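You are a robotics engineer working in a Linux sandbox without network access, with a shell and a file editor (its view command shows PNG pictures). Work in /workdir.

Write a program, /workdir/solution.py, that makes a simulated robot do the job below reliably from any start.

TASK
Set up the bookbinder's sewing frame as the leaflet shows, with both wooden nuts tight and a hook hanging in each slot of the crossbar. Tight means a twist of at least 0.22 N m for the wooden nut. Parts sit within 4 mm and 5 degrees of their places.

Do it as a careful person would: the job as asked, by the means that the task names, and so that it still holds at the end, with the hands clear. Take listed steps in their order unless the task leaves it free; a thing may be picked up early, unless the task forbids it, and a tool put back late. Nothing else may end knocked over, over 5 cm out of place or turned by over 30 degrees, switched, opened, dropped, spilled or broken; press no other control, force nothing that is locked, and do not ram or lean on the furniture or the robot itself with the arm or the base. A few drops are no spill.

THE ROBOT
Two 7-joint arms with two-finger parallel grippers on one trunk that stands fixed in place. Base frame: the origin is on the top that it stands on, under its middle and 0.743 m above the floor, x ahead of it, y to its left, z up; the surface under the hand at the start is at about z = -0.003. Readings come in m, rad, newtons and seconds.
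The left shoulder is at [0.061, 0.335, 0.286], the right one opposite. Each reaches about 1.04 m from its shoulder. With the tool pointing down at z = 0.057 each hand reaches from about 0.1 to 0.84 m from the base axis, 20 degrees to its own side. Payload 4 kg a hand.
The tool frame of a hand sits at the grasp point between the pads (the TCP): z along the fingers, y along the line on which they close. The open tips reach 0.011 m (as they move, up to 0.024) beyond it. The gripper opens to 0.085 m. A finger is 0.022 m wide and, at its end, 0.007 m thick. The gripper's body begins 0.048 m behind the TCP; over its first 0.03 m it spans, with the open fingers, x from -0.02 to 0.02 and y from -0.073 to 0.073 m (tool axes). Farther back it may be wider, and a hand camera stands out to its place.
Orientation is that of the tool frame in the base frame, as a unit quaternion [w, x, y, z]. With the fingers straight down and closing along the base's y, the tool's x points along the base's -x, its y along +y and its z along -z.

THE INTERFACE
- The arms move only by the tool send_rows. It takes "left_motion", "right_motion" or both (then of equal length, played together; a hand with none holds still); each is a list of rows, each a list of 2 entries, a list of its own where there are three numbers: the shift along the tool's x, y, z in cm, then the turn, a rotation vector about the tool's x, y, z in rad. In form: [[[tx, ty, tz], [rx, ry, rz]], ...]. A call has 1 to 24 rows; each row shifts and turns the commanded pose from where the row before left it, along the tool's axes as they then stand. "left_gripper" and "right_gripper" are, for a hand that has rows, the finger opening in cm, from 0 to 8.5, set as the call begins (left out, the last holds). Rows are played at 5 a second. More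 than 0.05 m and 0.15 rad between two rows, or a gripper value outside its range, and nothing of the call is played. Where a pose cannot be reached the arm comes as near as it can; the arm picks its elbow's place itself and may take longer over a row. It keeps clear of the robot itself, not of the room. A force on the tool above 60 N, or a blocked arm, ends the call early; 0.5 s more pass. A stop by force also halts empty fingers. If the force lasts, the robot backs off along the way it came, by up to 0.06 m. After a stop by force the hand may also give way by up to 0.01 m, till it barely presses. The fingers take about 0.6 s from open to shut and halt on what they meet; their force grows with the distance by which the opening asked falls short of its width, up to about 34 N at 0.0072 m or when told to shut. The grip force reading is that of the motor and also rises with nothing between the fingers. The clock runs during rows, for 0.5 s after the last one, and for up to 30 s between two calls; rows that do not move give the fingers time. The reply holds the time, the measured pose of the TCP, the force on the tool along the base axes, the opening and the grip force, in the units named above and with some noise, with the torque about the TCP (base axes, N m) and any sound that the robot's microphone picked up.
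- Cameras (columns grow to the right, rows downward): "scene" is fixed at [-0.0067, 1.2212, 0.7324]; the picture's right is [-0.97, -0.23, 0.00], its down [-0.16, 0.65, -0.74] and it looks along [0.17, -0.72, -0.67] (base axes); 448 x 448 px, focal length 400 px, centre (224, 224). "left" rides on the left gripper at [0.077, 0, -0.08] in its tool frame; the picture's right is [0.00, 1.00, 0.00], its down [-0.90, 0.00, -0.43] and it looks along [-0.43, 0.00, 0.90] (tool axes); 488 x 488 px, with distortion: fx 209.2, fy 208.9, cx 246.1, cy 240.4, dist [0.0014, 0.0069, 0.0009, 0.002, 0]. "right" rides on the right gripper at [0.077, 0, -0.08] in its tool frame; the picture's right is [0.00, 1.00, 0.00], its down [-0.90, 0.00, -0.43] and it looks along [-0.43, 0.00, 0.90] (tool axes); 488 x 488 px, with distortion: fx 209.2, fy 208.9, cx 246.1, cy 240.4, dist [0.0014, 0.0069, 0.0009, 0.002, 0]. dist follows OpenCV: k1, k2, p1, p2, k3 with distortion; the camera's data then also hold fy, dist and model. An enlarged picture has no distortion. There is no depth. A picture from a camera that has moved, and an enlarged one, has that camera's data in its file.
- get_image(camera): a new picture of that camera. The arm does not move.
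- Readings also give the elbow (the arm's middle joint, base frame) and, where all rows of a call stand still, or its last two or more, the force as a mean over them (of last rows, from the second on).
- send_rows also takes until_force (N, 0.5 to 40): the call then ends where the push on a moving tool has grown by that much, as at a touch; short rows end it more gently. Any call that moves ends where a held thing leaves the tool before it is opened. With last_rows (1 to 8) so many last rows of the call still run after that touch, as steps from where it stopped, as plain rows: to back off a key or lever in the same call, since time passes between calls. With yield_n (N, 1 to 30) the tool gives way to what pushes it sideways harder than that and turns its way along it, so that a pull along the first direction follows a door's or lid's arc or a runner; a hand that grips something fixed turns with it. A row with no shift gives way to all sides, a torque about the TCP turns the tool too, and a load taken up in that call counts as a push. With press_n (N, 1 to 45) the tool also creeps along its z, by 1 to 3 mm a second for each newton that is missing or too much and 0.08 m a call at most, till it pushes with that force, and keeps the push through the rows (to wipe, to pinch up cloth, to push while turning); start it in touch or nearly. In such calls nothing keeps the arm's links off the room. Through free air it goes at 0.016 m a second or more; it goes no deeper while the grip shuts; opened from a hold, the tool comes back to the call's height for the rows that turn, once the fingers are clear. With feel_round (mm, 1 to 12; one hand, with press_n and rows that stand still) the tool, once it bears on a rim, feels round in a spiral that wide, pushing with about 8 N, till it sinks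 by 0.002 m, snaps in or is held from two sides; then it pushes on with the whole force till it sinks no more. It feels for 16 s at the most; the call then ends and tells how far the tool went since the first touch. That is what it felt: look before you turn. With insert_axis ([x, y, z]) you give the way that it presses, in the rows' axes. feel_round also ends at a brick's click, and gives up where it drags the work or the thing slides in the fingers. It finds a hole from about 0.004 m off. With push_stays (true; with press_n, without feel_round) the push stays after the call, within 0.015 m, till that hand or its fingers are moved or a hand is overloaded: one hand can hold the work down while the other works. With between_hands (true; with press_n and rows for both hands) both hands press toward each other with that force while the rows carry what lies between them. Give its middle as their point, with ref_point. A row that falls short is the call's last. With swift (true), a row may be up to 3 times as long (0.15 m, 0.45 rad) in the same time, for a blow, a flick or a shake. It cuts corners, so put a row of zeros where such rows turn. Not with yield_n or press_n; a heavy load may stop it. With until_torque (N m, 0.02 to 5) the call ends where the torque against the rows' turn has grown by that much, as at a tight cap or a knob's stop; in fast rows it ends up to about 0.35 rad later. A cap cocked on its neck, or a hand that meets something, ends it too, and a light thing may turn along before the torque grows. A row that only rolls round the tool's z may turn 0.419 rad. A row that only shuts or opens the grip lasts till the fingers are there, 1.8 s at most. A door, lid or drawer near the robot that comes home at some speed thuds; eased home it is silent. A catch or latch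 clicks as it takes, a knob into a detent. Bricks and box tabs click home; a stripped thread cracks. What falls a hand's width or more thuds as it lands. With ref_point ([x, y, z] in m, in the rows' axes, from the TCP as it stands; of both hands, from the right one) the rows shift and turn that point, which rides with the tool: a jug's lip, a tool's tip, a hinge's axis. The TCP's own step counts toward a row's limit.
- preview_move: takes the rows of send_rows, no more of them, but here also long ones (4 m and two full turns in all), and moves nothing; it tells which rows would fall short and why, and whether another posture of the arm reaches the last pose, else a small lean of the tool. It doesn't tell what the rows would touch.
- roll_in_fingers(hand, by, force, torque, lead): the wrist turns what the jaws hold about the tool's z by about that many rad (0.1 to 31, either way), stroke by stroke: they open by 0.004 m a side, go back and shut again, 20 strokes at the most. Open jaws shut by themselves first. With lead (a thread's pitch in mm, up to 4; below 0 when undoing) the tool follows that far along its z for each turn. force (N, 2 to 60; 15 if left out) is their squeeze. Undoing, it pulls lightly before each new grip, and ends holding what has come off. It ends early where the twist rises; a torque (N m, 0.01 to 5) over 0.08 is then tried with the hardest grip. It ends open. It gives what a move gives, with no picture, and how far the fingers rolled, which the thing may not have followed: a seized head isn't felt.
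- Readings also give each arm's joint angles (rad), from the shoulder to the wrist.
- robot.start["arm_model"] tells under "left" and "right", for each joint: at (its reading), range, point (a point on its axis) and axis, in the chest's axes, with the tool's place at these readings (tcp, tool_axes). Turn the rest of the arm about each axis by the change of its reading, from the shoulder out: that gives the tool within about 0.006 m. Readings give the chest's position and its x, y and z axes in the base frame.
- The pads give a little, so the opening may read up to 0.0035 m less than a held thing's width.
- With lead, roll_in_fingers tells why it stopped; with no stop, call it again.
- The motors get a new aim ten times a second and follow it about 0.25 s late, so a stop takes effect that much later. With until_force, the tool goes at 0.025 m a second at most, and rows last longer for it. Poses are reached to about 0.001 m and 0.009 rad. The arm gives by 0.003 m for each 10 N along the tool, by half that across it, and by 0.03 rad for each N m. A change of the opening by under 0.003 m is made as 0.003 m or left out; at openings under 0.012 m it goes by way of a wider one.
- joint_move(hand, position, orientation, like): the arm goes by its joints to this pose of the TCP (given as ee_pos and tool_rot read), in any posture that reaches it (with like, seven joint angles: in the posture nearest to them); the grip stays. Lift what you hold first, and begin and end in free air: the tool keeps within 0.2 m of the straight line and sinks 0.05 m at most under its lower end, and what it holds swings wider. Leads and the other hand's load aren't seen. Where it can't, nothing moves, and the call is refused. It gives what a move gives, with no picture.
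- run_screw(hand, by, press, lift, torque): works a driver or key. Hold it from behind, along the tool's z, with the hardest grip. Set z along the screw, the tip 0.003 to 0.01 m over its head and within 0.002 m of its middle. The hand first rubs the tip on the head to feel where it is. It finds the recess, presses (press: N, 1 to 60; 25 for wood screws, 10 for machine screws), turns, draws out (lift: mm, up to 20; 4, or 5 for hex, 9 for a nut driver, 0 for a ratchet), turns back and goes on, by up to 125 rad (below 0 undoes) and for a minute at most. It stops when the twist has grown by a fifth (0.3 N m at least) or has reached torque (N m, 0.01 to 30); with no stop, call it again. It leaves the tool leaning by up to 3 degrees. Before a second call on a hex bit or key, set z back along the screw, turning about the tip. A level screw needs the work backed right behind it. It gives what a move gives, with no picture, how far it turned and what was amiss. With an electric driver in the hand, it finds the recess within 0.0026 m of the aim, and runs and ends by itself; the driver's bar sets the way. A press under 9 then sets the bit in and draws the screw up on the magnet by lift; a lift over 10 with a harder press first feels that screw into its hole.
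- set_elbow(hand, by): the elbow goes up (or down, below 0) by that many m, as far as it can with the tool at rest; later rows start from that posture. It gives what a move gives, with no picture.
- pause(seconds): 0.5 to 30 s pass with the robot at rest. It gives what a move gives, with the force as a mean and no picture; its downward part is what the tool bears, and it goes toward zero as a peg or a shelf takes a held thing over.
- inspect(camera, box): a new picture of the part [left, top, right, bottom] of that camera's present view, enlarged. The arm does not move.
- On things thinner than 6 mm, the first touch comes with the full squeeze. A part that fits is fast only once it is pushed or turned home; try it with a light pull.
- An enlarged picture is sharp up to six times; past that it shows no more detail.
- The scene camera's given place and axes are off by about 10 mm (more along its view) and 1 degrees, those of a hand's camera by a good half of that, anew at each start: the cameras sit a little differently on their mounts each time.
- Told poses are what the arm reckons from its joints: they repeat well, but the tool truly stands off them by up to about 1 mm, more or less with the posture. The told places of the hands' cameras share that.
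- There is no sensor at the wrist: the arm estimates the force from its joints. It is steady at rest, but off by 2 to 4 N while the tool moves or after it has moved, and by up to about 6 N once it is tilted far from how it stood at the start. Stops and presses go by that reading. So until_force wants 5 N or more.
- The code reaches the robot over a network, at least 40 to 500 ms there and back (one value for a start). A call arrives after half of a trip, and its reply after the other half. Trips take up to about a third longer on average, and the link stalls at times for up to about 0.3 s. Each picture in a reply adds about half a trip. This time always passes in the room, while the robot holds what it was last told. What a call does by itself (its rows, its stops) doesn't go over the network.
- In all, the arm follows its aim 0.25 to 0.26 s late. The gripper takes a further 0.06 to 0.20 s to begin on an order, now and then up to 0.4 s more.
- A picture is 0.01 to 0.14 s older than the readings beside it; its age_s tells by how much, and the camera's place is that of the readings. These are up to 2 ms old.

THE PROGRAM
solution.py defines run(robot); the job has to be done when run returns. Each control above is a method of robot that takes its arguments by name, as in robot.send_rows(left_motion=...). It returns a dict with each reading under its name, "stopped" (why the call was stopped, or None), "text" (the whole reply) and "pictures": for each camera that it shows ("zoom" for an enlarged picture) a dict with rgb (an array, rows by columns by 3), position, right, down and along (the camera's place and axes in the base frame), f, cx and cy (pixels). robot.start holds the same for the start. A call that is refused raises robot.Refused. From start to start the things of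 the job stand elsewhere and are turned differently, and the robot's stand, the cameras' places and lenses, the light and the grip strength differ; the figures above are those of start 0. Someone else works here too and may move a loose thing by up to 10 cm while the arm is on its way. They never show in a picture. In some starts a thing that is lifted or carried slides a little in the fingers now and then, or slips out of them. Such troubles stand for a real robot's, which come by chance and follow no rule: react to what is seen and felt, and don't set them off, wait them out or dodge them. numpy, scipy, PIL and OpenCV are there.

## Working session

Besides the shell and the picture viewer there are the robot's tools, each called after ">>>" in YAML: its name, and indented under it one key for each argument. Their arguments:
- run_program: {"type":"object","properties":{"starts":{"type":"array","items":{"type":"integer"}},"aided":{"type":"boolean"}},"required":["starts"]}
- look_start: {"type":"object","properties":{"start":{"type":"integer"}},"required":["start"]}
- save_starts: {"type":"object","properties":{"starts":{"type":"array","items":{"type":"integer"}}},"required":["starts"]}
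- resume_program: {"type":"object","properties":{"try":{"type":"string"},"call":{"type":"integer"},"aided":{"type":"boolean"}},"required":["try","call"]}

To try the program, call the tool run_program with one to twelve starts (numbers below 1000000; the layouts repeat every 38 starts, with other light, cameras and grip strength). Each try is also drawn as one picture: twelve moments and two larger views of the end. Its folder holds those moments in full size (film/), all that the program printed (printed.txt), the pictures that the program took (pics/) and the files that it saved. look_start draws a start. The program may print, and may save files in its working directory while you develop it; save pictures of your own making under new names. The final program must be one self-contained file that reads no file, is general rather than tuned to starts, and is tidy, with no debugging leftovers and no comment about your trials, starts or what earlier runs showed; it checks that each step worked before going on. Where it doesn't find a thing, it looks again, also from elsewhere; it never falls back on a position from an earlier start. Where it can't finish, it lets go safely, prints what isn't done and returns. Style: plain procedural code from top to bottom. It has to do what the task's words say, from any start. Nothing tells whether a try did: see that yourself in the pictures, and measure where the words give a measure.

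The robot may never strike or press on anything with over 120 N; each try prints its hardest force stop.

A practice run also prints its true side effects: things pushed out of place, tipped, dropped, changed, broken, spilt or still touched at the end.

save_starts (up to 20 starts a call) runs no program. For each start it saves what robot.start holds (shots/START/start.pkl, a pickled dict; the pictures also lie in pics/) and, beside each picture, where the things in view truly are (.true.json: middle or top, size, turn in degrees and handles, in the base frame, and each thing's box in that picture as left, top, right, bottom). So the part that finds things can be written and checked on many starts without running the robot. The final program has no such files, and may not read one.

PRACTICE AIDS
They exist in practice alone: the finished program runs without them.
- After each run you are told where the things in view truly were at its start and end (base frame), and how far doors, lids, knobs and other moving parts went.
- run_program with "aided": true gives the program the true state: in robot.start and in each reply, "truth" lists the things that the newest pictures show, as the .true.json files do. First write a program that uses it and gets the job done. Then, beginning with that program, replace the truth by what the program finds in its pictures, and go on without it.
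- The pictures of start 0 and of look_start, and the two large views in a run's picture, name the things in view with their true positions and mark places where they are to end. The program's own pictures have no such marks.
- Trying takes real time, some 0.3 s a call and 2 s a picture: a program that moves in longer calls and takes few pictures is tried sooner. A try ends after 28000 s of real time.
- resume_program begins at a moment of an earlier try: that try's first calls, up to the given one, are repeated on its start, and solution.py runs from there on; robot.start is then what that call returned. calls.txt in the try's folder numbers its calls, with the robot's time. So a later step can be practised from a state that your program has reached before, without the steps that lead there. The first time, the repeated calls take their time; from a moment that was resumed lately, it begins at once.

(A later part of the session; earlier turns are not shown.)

```bash
cd /workdir; tail -n +11 runs/016_start4/log.txt | head -32 | cut -c1-330; echo; tail -n +11 runs/016_start23/log.txt | grep -v "gripper': [38]" | cut -c1-200; echo;  grep -v "send_" runs/016_start0/log.txt | tail -n +11 | head -22| cut -c1-200
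```

```text
 117.0 > pick_up upright upright
 155.3 rest upright sup 0.87 moved [ 0.2  0.5 -1.3] at [463. 723. 110.] err [-0.1  1.2 -0. ] yaw 7.9 tilt 0.0/0
 159.5    send_ l {'left_gripper': 3.1074277743583694} p [0.4651, 0.7176, 0.2852] F [-0.2, -1.8, -1.0] M [0.41, 0.08, -0.17] w 0.0308  
 163.1    send_ l {'until_force': 7} p [0.4645, 0.717, 0.2151] F [-0.1, -1.4, -0.5] M [0.35, -0.02, 0.08] w 0.0308  
 164.6    send_ l {'left_gripper': 0} p [0.4645, 0.717, 0.2154] F [-0.1, -1.4, -0.3] M [0.36, -0.03, 0.08] w 0.0144  
 167.4 < pick_up left tilt -26
 167.4 > put_down left upright
 181.7 held upright sup 0.72 moved [1.3 2.3 1.3] at [512. 196. 199.] err [-1.  -3.4  1.5] yaw 1.0 tilt 3.0/0
 181.7 base bed sup 0.93 moved [-0.9  0.7  0. ] at [450. 342.  16.] err [-0.5  0.1  0.5] yaw 0.3 tilt 0.0/0
 181.7 > lower left  
 191.5    send_ l {'until_force': 6} p [0.5142, 0.2154, 0.2365] F [-1.8, -2.0, -1.1] M [-0.06, -0.2, 0.02] w 0.0144 stopped in row 9 (left hand): force; the commanded pose now lies on the row's line, as far along as the tool got 
 191.5 < lower short 13.1
 194.3 held upright sup 0.75 moved [-0.4 -0.1 -0.4] at [511. 200. 198.] err [-0.4 -3.5  0.7] yaw 1.0 tilt 0.4/3
 194.3 base bed sup 0.94 moved [-0.  -0.2  0. ] at [450. 342.  16.] err [-0.5 -0.1  0.5] yaw 0.2 tilt 0.0/0
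 194.3 > lower left  
 204.1    send_ l {'until_force': 6} p [0.5146, 0.2145, 0.2364] F [-1.3, -0.1, -0.9] M [-0.23, -0.04, 0.26] w 0.0144 stopped in row 9 (left hand): force; the commanded pose now lies on the row's line, as far along as the tool got 
 204.1 < lower short 12.4
 206.9 held upright sup 0.72 moved [0.7 0.8 0.3] at [512. 201. 199.] err [-0.3 -3.9  1.6] yaw 0.9 tilt 0.3/3
 206.9 base bed sup 0.90 moved [ 0.1 -0.2  0. ] at [451. 342.  16.] err [-0.5 -0.3  0.5] yaw 0.3 tilt 0.0/0
 206.9 > lower left  
 216.7    send_ l {'until_force': 6} p [0.5153, 0.2142, 0.2367] F [0.6, -0.7, 0.2] M [0.08, 0.09, -0.18] w 0.0144 stopped in row 9 (left hand): force; the commanded pose now lies on the row's line, as far along as the tool got 
 216.7 < lower short 13.2
 219.7 held upright sup 0.76 moved [ 0.4  1.9 -0.3] at [511. 201. 198.] err [-0.8 -3.5  0.9] yaw 0.3 tilt 0.7/3
 219.7 base bed sup 0.93 moved [-0.3  0.4  0. ] at [450. 342.  16.] err [-0.7  0.1  0.5] yaw 0.2 tilt 0.0/0
 219.7 > lower left  
 229.5    send_ l {'until_force': 6} p [0.5148, 0.2149, 0.236] F [-1.5, -1.7, -1.5] M [0.12, -0.17, 0.12] w 0.0144 stopped in row 10 (left hand): force; the commanded pose now lies on the row's line, as far along as the tool got 
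 229.5 < lower short 12.6
 230.9 !! put_down the upright does not go in
 233.7    send_ r {'right_gripper': 8.5} p [0.3568, -0.2849, 0.4198] F [-0.3, 1.2, -0.6] M [-0.17, -0.17, 0.16] w 0.0853  
 233.7 > put_down left upright
 244.8 held upright sup 0.77 moved [-0.  -1.8 -1.6] at [512. 201. 197.] err [ 1.9  6.6 -0.2] yaw 1.2 tilt 1.5/3
 244.8 base bed sup 0.91 moved [-0.1 -0.5  0. ] at [450. 342.  16.] err [-0.8 -0.3  0.5] yaw 0.3 tilt 0.0/0

 120.7 > pick_up upright upright
 158.2 rest upright sup 0.87 moved [ 0.2  1.1 -1.2] at [480. 542.  93.] err [-0.3  1.1 -1.5] yaw 0.6 tilt 0.0/0
 160.5    send_ l {'left_gripper': 2.9387837200248104} p [0.481, 0.5361, 0.2599] F [-0.6, 0.0, 0.4] M [-0.03, -0.29, 0.07] w 0.0289  
 164.2    send_ l {'until_force': 7} p [0.4808, 0.5368, 0.1901] F [-1.2, -1.6, -0.4] M [0.01, -0.23, 0.04] w 0.0289  
 165.2    send_ l {'left_gripper': 0} p [0.4808, 0.5368, 0.1904] F [-1.3, -1.6, 0.0] M [0.02, -0.24, 0.05] w 0.0127  
 167.8 < pick_up left tilt -26
 167.8 > put_down left upright
 172.2 held upright sup 0.86 moved [-0.5 -1.4  0.1] at [437. 448. 178.] err [-0.1  0.2 -1.6] yaw 0.1 tilt 0.2/0
 172.2 base bed sup 0.93 moved [ 0.4 -0.5  0. ] at [444. 312.  10.] err [-0.2 -0.5  0.3] yaw -0.3 tilt 0.0/0
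 172.2 > lower left  
 180.2    send_ l {'until_force': 6} p [0.4394, 0.4451, 0.1979] F [-1.0, -0.4, 1.0] M [-0.2, -0.31, 0.17] w 0.0127  
 180.2 < lower short -1.9
 181.5    send_ l {'left_gripper': 2.9387837200248104} p [0.4397, 0.4451, 0.197] F [-0.6, -0.8, -1.0] M [-0.1, -0.36, 0.16] w 0.03  
 185.5 rest upright sup 0.91 moved [-0.2  1.4 -2.1] at [437. 450. 101.] err [-0.9  1.1 -1.8] yaw 0.7 tilt 0.0/0
 185.5 > pick_up upright upright
 191.0 rest upright sup 0.87 moved [ 0.1  0.8 -1. ] at [591. 524.  93.] err [-0.   0.4 -1.7] yaw 1.1 tilt 0.0/0
 193.3    send_ l {'left_gripper': 2.9387837200248104} p [0.5909, 0.5188, 0.2601] F [-1.1, 0.2, -0.3] M [0.02, -0.4, 0.12] w 0.03  
 196.9    send_ l {'until_force': 7} p [0.5908, 0.5188, 0.1899] F [-1.3, -0.9, 0.3] M [-0.04, -0.15, 0.18] w 0.03  
 198.2    send_ l {'left_gripper': 0} p [0.5909, 0.5187, 0.1903] F [-1.2, -0.7, 0.7] M [-0.04, -0.14, 0.18] w 0.0127  
 200.8 < pick_up left tilt -26
 200.8 > put_down left upright
 215.8 held upright sup 0.77 moved [-2.2  1.3  1.5] at [538. 209. 179.] err [ 2.4 -2.3  0. ] yaw 0.9 tilt 2.8/0
 215.8 base bed sup 0.94 moved [0.  0.8 0. ] at [444. 312.  10.] err [-0.1  0.2  0.3] yaw -0.2 tilt 0.0/0
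 215.8 > lower left  
 223.7    send_ l {'until_force': 6} p [0.5274, 0.2172, 0.2046] F [2.4, 0.9, -4.3] M [-0.41, -0.09, 0.01] w 0.0127 stopped in row 10 (left hand): force; the commanded pose now lies on the row's line, 
 223.7 < lower short 6.5
 226.0 held upright sup 0.75 moved [-2.2  0.7 -0.8] at [536. 213. 179.] err [ 3.1 -2.3 -0.4] yaw 10.4 tilt 1.1/2
 226.0 base bed sup 0.91 moved [-0.4 -0.3  0. ] at [443. 312.  10.] err [0.5 1.1 0.3] yaw -0.4 tilt 0.0/0
 226.0 > lower left  
 232.8    send_ l {'until_force': 6} p [0.5278, 0.2206, 0.2226] F [-0.8, 3.2, -0.9] M [-0.49, -0.14, 0.14] w 0.0127 stopped in row 5 (left hand): force; the commanded pose now lies on the row's line, 
 232.8 < lower short 23.9
 235.2 held upright sup 0.82 moved [ 1.8 -1.2 -1. ] at [533. 213. 177.] err [ 0.1 -1.1 -2.1] yaw 0.4 tilt 3.2/3
 235.2 base bed sup 0.94 moved [-0.3 -0.1  0. ] at [443. 312.  10.] err [0.2 1.  0.3] yaw -0.3 tilt 0.0/0
 235.2 > lower left  
 243.1    send_ l {'until_force': 6} p [0.5302, 0.2128, 0.1985] F [1.1, 3.1, 1.7] M [-0.46, -0.34, 0.1] w 0.0127  
 243.1 < lower short -1.8
 244.1    send_ l {'left_gripper': 2.9387837200248104} p [0.5299, 0.2129, 0.1971] F [0.6, 1.7, 0.5] M [-0.23, -0.08, 0.07] w 0.0296  
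 248.2 rest upright sup 0.83 moved [ 0.9 -0.5 -2.1] at [537. 210. 101.] err [ 0.1 -0.7 -1.8] yaw -0.3 tilt 0.0/0
 248.2 > pick_up crossbar crossbar
 255.6 rest crossbar sup 0.68 moved [ 0.4  0.6 -1. ] at [655. 369.   1.] err [-0.3 -0.3 -2.1] yaw 0.3 tilt 0.0/0
 257.5    send_ l {'left_gripper': 4.851331891488826} p [0.6545, 0.3685, 0.0869] F [-0.2, 0.4, -1.0] M [-0.28, -0.1, 0.04] w 0.0488  
 261.1    send_ l {'until_force': 7} p [0.6548, 0.3689, 0.0159] F [-1.2, 0.6, -0.9] M [-0.09, -0.3, 0.2] w 0.0488  
 262.8    send_ l {'left_gripper': 0} p [0.6547, 0.3688, 0.0175] F [0.1, -0.2, 1.8] M [0.09, -0.1, 0.15] w 0.0  
 264.2    send_ l {'left_gripper': 4.851331891488826} p [0.6548, 0.3687, 0.0168] F [-1.1, 1.1, -1.1] M [-0.03, -0.3, 0.28] w 0.0488  
 264.2 !! pick_up the fingers missed the crossbar
 267.7 > pick_up crossbar crossbar
 271.4 rest crossbar sup 0.26 moved [-12.  -12.4   0.8] at [643. 356.   2.] err [ 7.7 46.3 -1.3] yaw 0.0 tilt 0.0/0
 271.4 !! pick_up the crossbar is not where it was
 275.0 > survey  
 306.4 stock scale 0.9563 table -5.9 bed at [443. 312.  10.] err [-0.8 -0.   0.3] yaw -0.3 tilt 0.0/0
 306.4   found crossbar at [635. 309.   2.] err [-0.4 -1.  -1.1] yaw 0.3 tilt 0.0/0
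 306.4 > pick_up crossbar crossbar
 319.0 rest crossbar sup 0.68 moved [ 0.1  0.3 -0.8] at [635. 309.   1.] err [-0.2 -0.6 -1.8] yaw 0.4 tilt 0.0/0
 320.9    send_ l {'left_gripper': 4.851331891488826} p [0.6343, 0.3091, 0.0874] F [-1.1, 0.8, 0.0] M [-0.26, -0.25, 0.3] w 0.0488  
 324.5    send_ l {'until_force': 7} p [0.635, 0.3096, 0.0167] F [0.0, 1.4, -0.2] M [-0.27, -0.14, 0.19] w 0.0488  
 326.2    send_ l {'left_gripper': 0} p [0.6351, 0.3093, 0.0172] F [-0.6, 0.7, 0.0] M [-0.18, -0.17, 0.18] w 0.0325  
 328.9 < pick_up left tilt -0
 328.9 > put_down left crossbar
 345.8 held crossbar sup 0.71 moved [1.3 0.9 0.4] at [487. 330. 265.] err [ 0.1  1.2 -2.4] yaw 0.0 tilt 6.4/0
 345.8 base bed sup 0.52 moved [0. 0. 0.] at [443. 312.  10.] err [0.2 1.  0.3] yaw -0.3 tilt 0.0/0
 345.8 !! put_down the bed is not where it was
 345.8 end; real 408 s, cpu 123 s

 118.1 > pick_up upright upright
 155.5 rest upright sup 0.87 moved [-0.9  0.1 -1. ] at [ 70. 580. 101.] err [-0.4  0.5 -0.9] yaw 1.5 tilt 0.0/0
 164.8 < pick_up left tilt -26
 164.8 > put_down left upright
 176.9 held upright sup 0.85 moved [-0.3  0.6 -0.5] at [464. 300. 185.] err [ 0.6  1.2 -0.6] yaw -0.5 tilt 0.2/0
 176.9 base bed sup 0.94 moved [-0.4 -0.4  0. ] at [341. 372.  14.] err [ 0.3 -0.2 -0. ] yaw -0.1 tilt 0.0/0
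 176.9 > lower left  
 184.1 < lower short -0.8
 189.5 rest upright sup 0.85 moved [ 0.1  0.6 -2.3] at [463. 299. 108.] err [ 0.2  1.  -2. ] yaw -0.1 tilt 0.0/0
 189.5 > pick_up upright upright
 195.1 rest upright sup 0.89 moved [-0.7 -0.1 -1.3] at [312. 547. 101.] err [ 0.4  0.7 -1.1] yaw 1.6 tilt 0.0/0
 204.2 < pick_up left tilt -26
 204.2 > put_down left upright
 213.9 held upright sup 0.84 moved [0.3 0.7 0.3] at [202. 351. 186.] err [ 0.6  0.1 -0.8] yaw -0.3 tilt 0.5/0
 213.9 base bed sup 0.93 moved [ 0.4 -0.2  0. ] at [342. 372.  14.] err [ 0.6 -0.3 -0. ] yaw 0.0 tilt 0.0/0
 213.9 > lower left  
 221.4 < lower short -1.1
 226.6 rest upright sup 0.86 moved [-0.9 -0.4 -1.6] at [200. 349. 109.] err [ 0.2  0.  -1.4] yaw 0.0 tilt 0.0/0
 226.6 > pick_up crossbar crossbar
 233.4 rest crossbar sup 0.71 moved [-0.8 -0.6 -0.6] at [370. 646.   6.] err [-0.1  0.4 -1. ] yaw 0.4 tilt 0.0/0
 241.9 < pick_up left tilt -0
 241.9 > put_down left crossbar
```

```bash
cd /workdir; wc -l src/*.py dev/*.py; cat src/a_base.py
```

```text
   287 src/a_base.py
   232 src/b_see.py
   155 src/c_parts.py
   195 src/d_find.py
   121 src/e_plan.py
   240 src/f_do.py
     2 dev/build.py
    64 dev/cal.py
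    40 dev/kin.py
  1230 dev/main.py
    16 dev/mont.py
    54 dev/off.py
    71 dev/plib.py
    54 dev/stereo.py
    23 dev/t1.py
    15 dev/t2.py
    26 dev/t3.py
    16 dev/t4.py
    14 dev/t5.py
    27 dev/t6.py
    10 dev/truth.py
    47 dev/vis0.py
    73 dev/vis1.py
    81 dev/wrap.py
  3093 total
"""Sets up the bookbinder's sewing frame: uprights, crossbar, nuts, hooks.

The hand cameras are calibrated and the table is mapped first. Each part is then found, measured
from close by, picked up, measured again in the hand, lowered onto its seat by feel and checked.
Lengths are in m and angles in rad; a pose is a 4 x 4 matrix, in the base frame unless said otherwise.
"""
from types import SimpleNamespace

import cv2
import numpy as np
from numpy.linalg import inv, norm
from scipy.ndimage import correlate1d
from scipy.optimize import least_squares
from scipy.spatial import ConvexHull, cKDTree
from scipy.spatial.transform import Rotation

SIDE = {"left": 1, "right": -1}
OTHER = {"left": "right", "right": "left"}
SHOULDER = {hand: np.array([0.06, 0.33 * side, 0.2858]) for hand, side in SIDE.items()}
UPPER_ARM, FOREARM, WRIST = 0.4208, 0.3144, 0.3095
JOINT_LOW = np.array([-3.05, -2.19, -3.05, 0.2, -3.05, 0.1, -3.05])
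JOINT_HIGH = np.array([3.05, 2.19, 3.05, 2.53, 3.05, 2.04, 3.05])
WIDE_OPEN = 0.085
SPARE = 0.016  # how much wider than a part the fingers come down on it
PAD = 0.01  # from the finger tips back to where they hold a part
HOVER = 0.07
SURVEY_HEIGHT = 0.42
VOXEL, CELL = 0.01, 0.002
STILL = [[0, 0, 0], [0, 0, 0]]

job = SimpleNamespace()


class Trouble(Exception):
    """A step did not go as it should."""


# ---------------------------------------------------------------- poses

def shift(x=0.0, y=0.0, z=0.0):
    offset = np.stack(np.broadcast_arrays(x, y, z), -1)
    pose = np.zeros(offset.shape[:-1] + (4, 4)) + np.eye(4)
    pose[..., :3, 3] = offset
    return pose


def turn(axis, angle):
    i, j = {"x": (1, 2), "y": (2, 0), "z": (0, 1)}[axis]
    pose = np.zeros(np.shape(angle) + (4, 4)) + np.eye(4)
    pose[..., i, i] = pose[..., j, j] = np.cos(angle)
    pose[..., j, i], pose[..., i, j] = np.sin(angle), -np.sin(angle)
    return pose


def motion(step):
    """The pose that shifts by step[:3] and turns by the rotation vector step[3:6]."""
    pose = shift(*step[:3])
    pose[:3, :3] = Rotation.from_rotvec(step[3:6]).as_matrix()
    return pose


def rotation_vector(pose):
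    return Rotation.from_matrix(pose[..., :3, :3]).as_rotvec()


def downward(yaw=0.0, tilt=0.0):
    """Fingers down, leaning by tilt toward the camera's side."""
    return turn("z", yaw) @ turn("y", np.pi + tilt)


def apply(pose, points):
    return points @ np.swapaxes(pose[..., :3, :3], -1, -2) + pose[..., None, :3, 3]


def unit(vectors):
    return vectors / (norm(vectors, axis=-1, keepdims=True) + 1e-12)


def grid(*axes):
    return np.stack(np.meshgrid(*axes, indexing="ij"), -1).reshape(-1, len(axes))


# ---------------------------------------------------------------- the arms' shape

def links(hand, joints):
    """Elbow, wrist and tool pose at these joint angles."""
    side = SIDE[hand]
    a = np.moveaxis(joints * [-side, 1, side, 1, side, 1, side], -1, 0)
    elbow = shift(*SHOULDER[hand]) @ turn("z", a[0]) @ turn("y", a[1]) @ shift(z=UPPER_ARM)
    wrist = elbow @ turn("z", a[2]) @ turn("y", a[3]) @ shift(z=FOREARM)
    tool = wrist @ turn("z", a[4]) @ turn("y", a[5]) @ turn("z", a[6] + np.pi) @ shift(z=WRIST)
    return elbow[..., :3, 3], wrist[..., :3, 3], tool


def posture(hand, tool):
    """Joint angles for a tool pose with the elbow up; out of reach gives a straight elbow."""
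    wrist = tool[..., :3, 3] - WRIST * tool[..., :3, 2] - SHOULDER[hand]
    span = norm(wrist, axis=-1)
    azimuth = np.arctan2(wrist[..., 1], wrist[..., 0])
    bend = np.arccos(np.clip((span**2 - UPPER_ARM**2 - FOREARM**2) / (2 * UPPER_ARM * FOREARM), -1, 1))
    lean = np.arccos(wrist[..., 2] / span) - np.arctan2(FOREARM * np.sin(bend), UPPER_ARM + FOREARM * np.cos(bend))
    rest = turn("y", -lean - bend) @ turn("z", -azimuth) @ tool @ turn("z", np.pi)
    joints = np.stack([-azimuth, lean, 0 * lean, bend, np.arctan2(rest[..., 1, 2], rest[..., 0, 2]),
                       np.arccos(np.clip(rest[..., 2, 2], -1, 1)), np.arctan2(rest[..., 2, 1], -rest[..., 2, 0])], -1)
    side = SIDE[hand]
    return joints * [side, 1, 1, 1, side, 1, side]


def station(hand, azimuth, radius, height, roll, tilt=0.0):
    """A tool pose in polar terms about the arm's base; azimuth and roll count toward the arm's own side."""
    side = SIDE[hand]
    return (shift(*SHOULDER[hand][:2]) @ turn("z", side * azimuth) @ shift(radius, 0, height)
            @ downward(np.pi + side * roll, tilt))


def polar(hand, tool):
    x, y = tool[:2, 3] - SHOULDER[hand][:2]
    return SIDE[hand] * np.arctan2(y, x), np.hypot(x, y)


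def tip_length(opening):
    """How far the finger tips reach beyond the TCP."""
    return np.interp(opening, [0, 0.04, 0.06, WIDE_OPEN], [0.024, 0.0225, 0.019, 0.011])


def finger_balls(opening):
    """Balls (x, y, z, radius) that fill the fingers and the palm, in the tool frame."""
    half, tip = opening / 2, tip_length(opening)
    finger = np.array([[0, half + 0.005, tip - 0.009, 0.011], [0, half + 0.008, tip - 0.026, 0.014],
                       [0, half + 0.012, tip - 0.047, 0.019], [0, 0.038 + 0.3 * half, -0.06, 0.022],
                       [0, 0.033, -0.082, 0.027]])
    return np.vstack([finger, finger * [1, -1, 1, 1], [0, 0, -0.077, 0.029]])


HAND_BALLS = np.array([[0.083, 0, -0.092, 0.026], [0.05, 0, -0.105, 0.026], [-0.046, 0, -0.105, 0.028],
                       [0.058, 0.025, -0.155, 0.028], [0.058, -0.025, -0.155, 0.028], [0, 0, -0.11, 0.042],
                       [0, 0, -0.16, 0.046], [0, 0, -0.21, 0.046], [0, 0, -0.26, 0.046], [0, 0, -0.31, 0.058]])
TRUNK_BALLS = np.array([[*SHOULDER[hand][:2], z, 0.05] for hand in SIDE for z in (0.03, 0.08, 0.13, 0.18, 0.23)]
                       + [[*SHOULDER[hand], 0.065] for hand in SIDE]
                       + [[0, 0, 0.02, 0.055], [0.05, 0, 0.1, 0.035], [-0.05, 0, 0.1, 0.035]]
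                       + [[0, 0, z, 0.035] for z in np.arange(0.1, 1.0, 0.05)])


def moved(pose, balls):
    centres = apply(pose, balls[:, :3])
    return np.concatenate([centres, np.broadcast_to(balls[:, 3:], centres.shape[:-1] + (1,))], -1)


def arm_balls(hand, joints, opening, load=np.zeros((0, 4))):
    """Balls that fill the hand, its load (given in the tool frame) and the arm."""
    elbow, wrist, tool = links(hand, joints)
    centres = np.stack([SHOULDER[hand] + (elbow - SHOULDER[hand]) * t for t in (0.4, 0.6, 0.8, 1.0)]
                       + [elbow + (wrist - elbow) * t for t in (0.25, 0.5, 0.75)], -2)
    arm = np.concatenate([centres, np.full(centres.shape[:-1] + (1,), 0.055)], -1)
    return np.concatenate([moved(tool, np.vstack([finger_balls(opening), HAND_BALLS, load])), arm], -2)


# ---------------------------------------------------------------- moving

def joints_now(hand):
    return np.array(job.reading[hand + "_joint angles"])


def tool_now(hand):
    w, x, y, z = job.reading[hand + "_tool_rot"]
    return motion([*job.reading[hand + "_ee_pos"], *Rotation.from_quat([x, y, z, w]).as_rotvec()])


def opening_now(hand):
    return float(np.clip(job.reading[hand + "_grip_width"], 0, WIDE_OPEN))


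def play(hand, rows, **options):
    """Plays rows; tells whether the call ended early."""
    job.reading = job.robot.send_rows(**{hand + "_motion": rows}, **options)
    if job.reading["stopped"]:
        job.aim[hand] = tool_now(hand)
    return bool(job.reading["stopped"])


def follow(hand, poses, **options):
    """Moves the tool through these poses, a row each; tells whether it was stopped on the way."""
    steps = inv([job.aim[hand], *poses[:-1]]) @ poses
    rows = np.stack([100 * steps[:, :3, 3], rotation_vector(steps)], 1).tolist()
    job.aim[hand] = poses[-1]
    return any(play(hand, rows[k:k + 24], **options) for k in range(0, len(rows), 24))


def slide(hand, goal, step=0.025, **options):
    """Moves the tool straight to goal; tells whether it was stopped on the way."""
    start = job.aim[hand]
    way, spin = goal[:3, 3] - start[:3, 3], rotation_vector(inv(start) @ goal)
    shares = np.linspace(0, 1, int(max(norm(way) / step, norm(spin) / 0.12)) + 2)[1:]
    return follow(hand, [shift(*way * share) @ start @ motion([0, 0, 0, *spin * share]) for share in shares], **options)


def set_grip(hand, opening):
    play(hand, [STILL], **{hand + "_gripper": 100 * min(opening, WIDE_OPEN)})


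def swing(hand, joints, splits=3):
    """Moves by the joints into this posture; a move that the arm refuses is made in halves."""
    goal = links(hand, joints)[2]
    x, y, z, w = Rotation.from_matrix(goal[:3, :3]).as_quat()
    try:
        job.reading = job.robot.joint_move(hand=hand, position=goal[:3, 3].tolist(), orientation=[w, x, y, z], like=joints.tolist())
    except job.robot.Refused as refusal:
        if not splits:
            raise Trouble(f"the {hand} arm refused a move: {refusal}")
        for part_way in (posture(hand, job.aim[hand]) + joints) / 2, joints:
            swing(hand, part_way, splits - 1)
        return
    job.aim[hand] = tool_now(hand) if job.reading["stopped"] else goal
    if job.reading["stopped"]:
        raise Trouble(f"the {hand} arm was stopped: {job.reading['stopped']}")


def crowding(hand, joints, opening, margin, load=np.zeros((0, 4)), skip=(), both_arms=True):
    """A cost for coming within margin of anything or near a joint's limit; infinite where it would touch."""
    slack = np.minimum(joints - JOINT_LOW, JOINT_HIGH - joints)
    cost = np.where(slack.min(-1) > 0, (np.maximum(1 - slack / 0.25, 0) ** 2).sum(-1), np.inf)
    possible = np.isfinite(cost)
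    balls = arm_balls(hand, joints[possible], opening, load)
    centres, radii = balls[..., :3], balls[..., 3]
    others = [TRUNK_BALLS] + [part_balls(part) for part in job.parts if not any(part is other for other in skip)]
    if both_arms:
        others.append(arm_balls(OTHER[hand], joints_now(OTHER[hand]), opening_now(OTHER[hand])))
    distance = job.obstacles.query(centres, distance_upper_bound=margin + 0.06)[0] + VOXEL / 2
    for group in others:
        for radius in np.unique(group[:, 3]):
            tree = cKDTree(group[group[:, 3] == radius, :3])
            distance = np.minimum(distance, tree.query(centres, distance_upper_bound=margin + 0.13)[0] - radius)
    walls = -(centres[..., :2] @ job.room[:, :2].T + job.room[:, 2]).max(-1)
    gaps = np.minimum(np.minimum(distance, walls), centres[..., 2] - job.table + 0.004) - radii
    cost[possible] += np.where(gaps.min(-1) > -0.004, (np.maximum(1 - gaps / margin, 0) ** 3).sum(-1), np.inf)
    return cost


def find_way(hand, goal):
    """Postures to pass on the way to goal, at most two, and the goal's own; None if no way is free."""
    def exits(tool):
        azimuth, radius = polar(hand, tool)
        outward = turn("z", SIDE[hand] * azimuth)[:3, 0]
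        steps = [outward * (r - radius) + [0, 0, z - tool[2, 3]]
                 for r in (radius, 0.28, 0.42, 0.55) for z in (tool[2, 3], tool[2, 3] + 0.07, 0.33, 0.42, 0.5)]
        return posture(hand, shift(*np.transpose(steps)) @ tool)

    def leg_cost(first, last):
        first, last = np.broadcast_arrays(first, last)
        path = first[..., None, :] + (last - first)[..., None, :] * np.linspace(0.04, 1, 25)[:, None]
        length = norm(np.diff(links(hand, path)[2][..., :3, 3], axis=-2), axis=-1).sum(-1)
        crowd = crowding(hand, path, opening_now(hand), 0.09, load_balls(hand), skip=[job.held[hand]]).mean(-1)
        return np.where(np.abs(last - first).max(-1) < 1e-6, 0, 0.2 + length + 8 * crowd * (length + 0.05))

    starts, ends = exits(job.aim[hand]), exits(goal)
    cost = leg_cost(starts[0], starts)[:, None] + leg_cost(starts[:, None], ends) + leg_cost(ends, ends[0])
    i, j = np.unravel_index(cost.argmin(), cost.shape)
    return [starts[0], starts[i], ends[j], ends[0]] if np.isfinite(cost[i, j]) else None


def travel(hand, goal):
    job.parked[hand] = False
    way = find_way(hand, goal)
    if way is None:
        raise Trouble(f"the {hand} arm finds no free way")
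    for first, last in zip(way, way[1:]):
        change = np.abs(last - first)
        if change.max() > 1e-6:
            for joints in np.linspace(first, last, 2 + int(change[:6].max() / 1.1))[1:]:
                swing(hand, joints)


def park(hand):
    """Takes the arm high up and as far to its own side as the room allows."""
    if job.parked[hand]:
        return
    options = grid(np.arange(-0.3, 1.7, 0.15), [0.3, 0.45])
    poses = station(hand, *options.T, SURVEY_HEIGHT, np.clip(-joints_now(hand)[6], -2.4, 2.4))
    cost = crowding(hand, posture(hand, poses), opening_now(hand), 0.09) - options @ [1, 1]
    if norm(poses[cost.argmin(), :3, 3] - job.aim[hand][:3, 3]) > 0.1:
        travel(hand, poses[cost.argmin()])
    job.parked[hand] = True


def load_balls(hand):
    part = job.held[hand]
    return np.zeros((0, 4)) if part is None else moved(part.in_hand @ inv(part.pose), part_balls(part))
```

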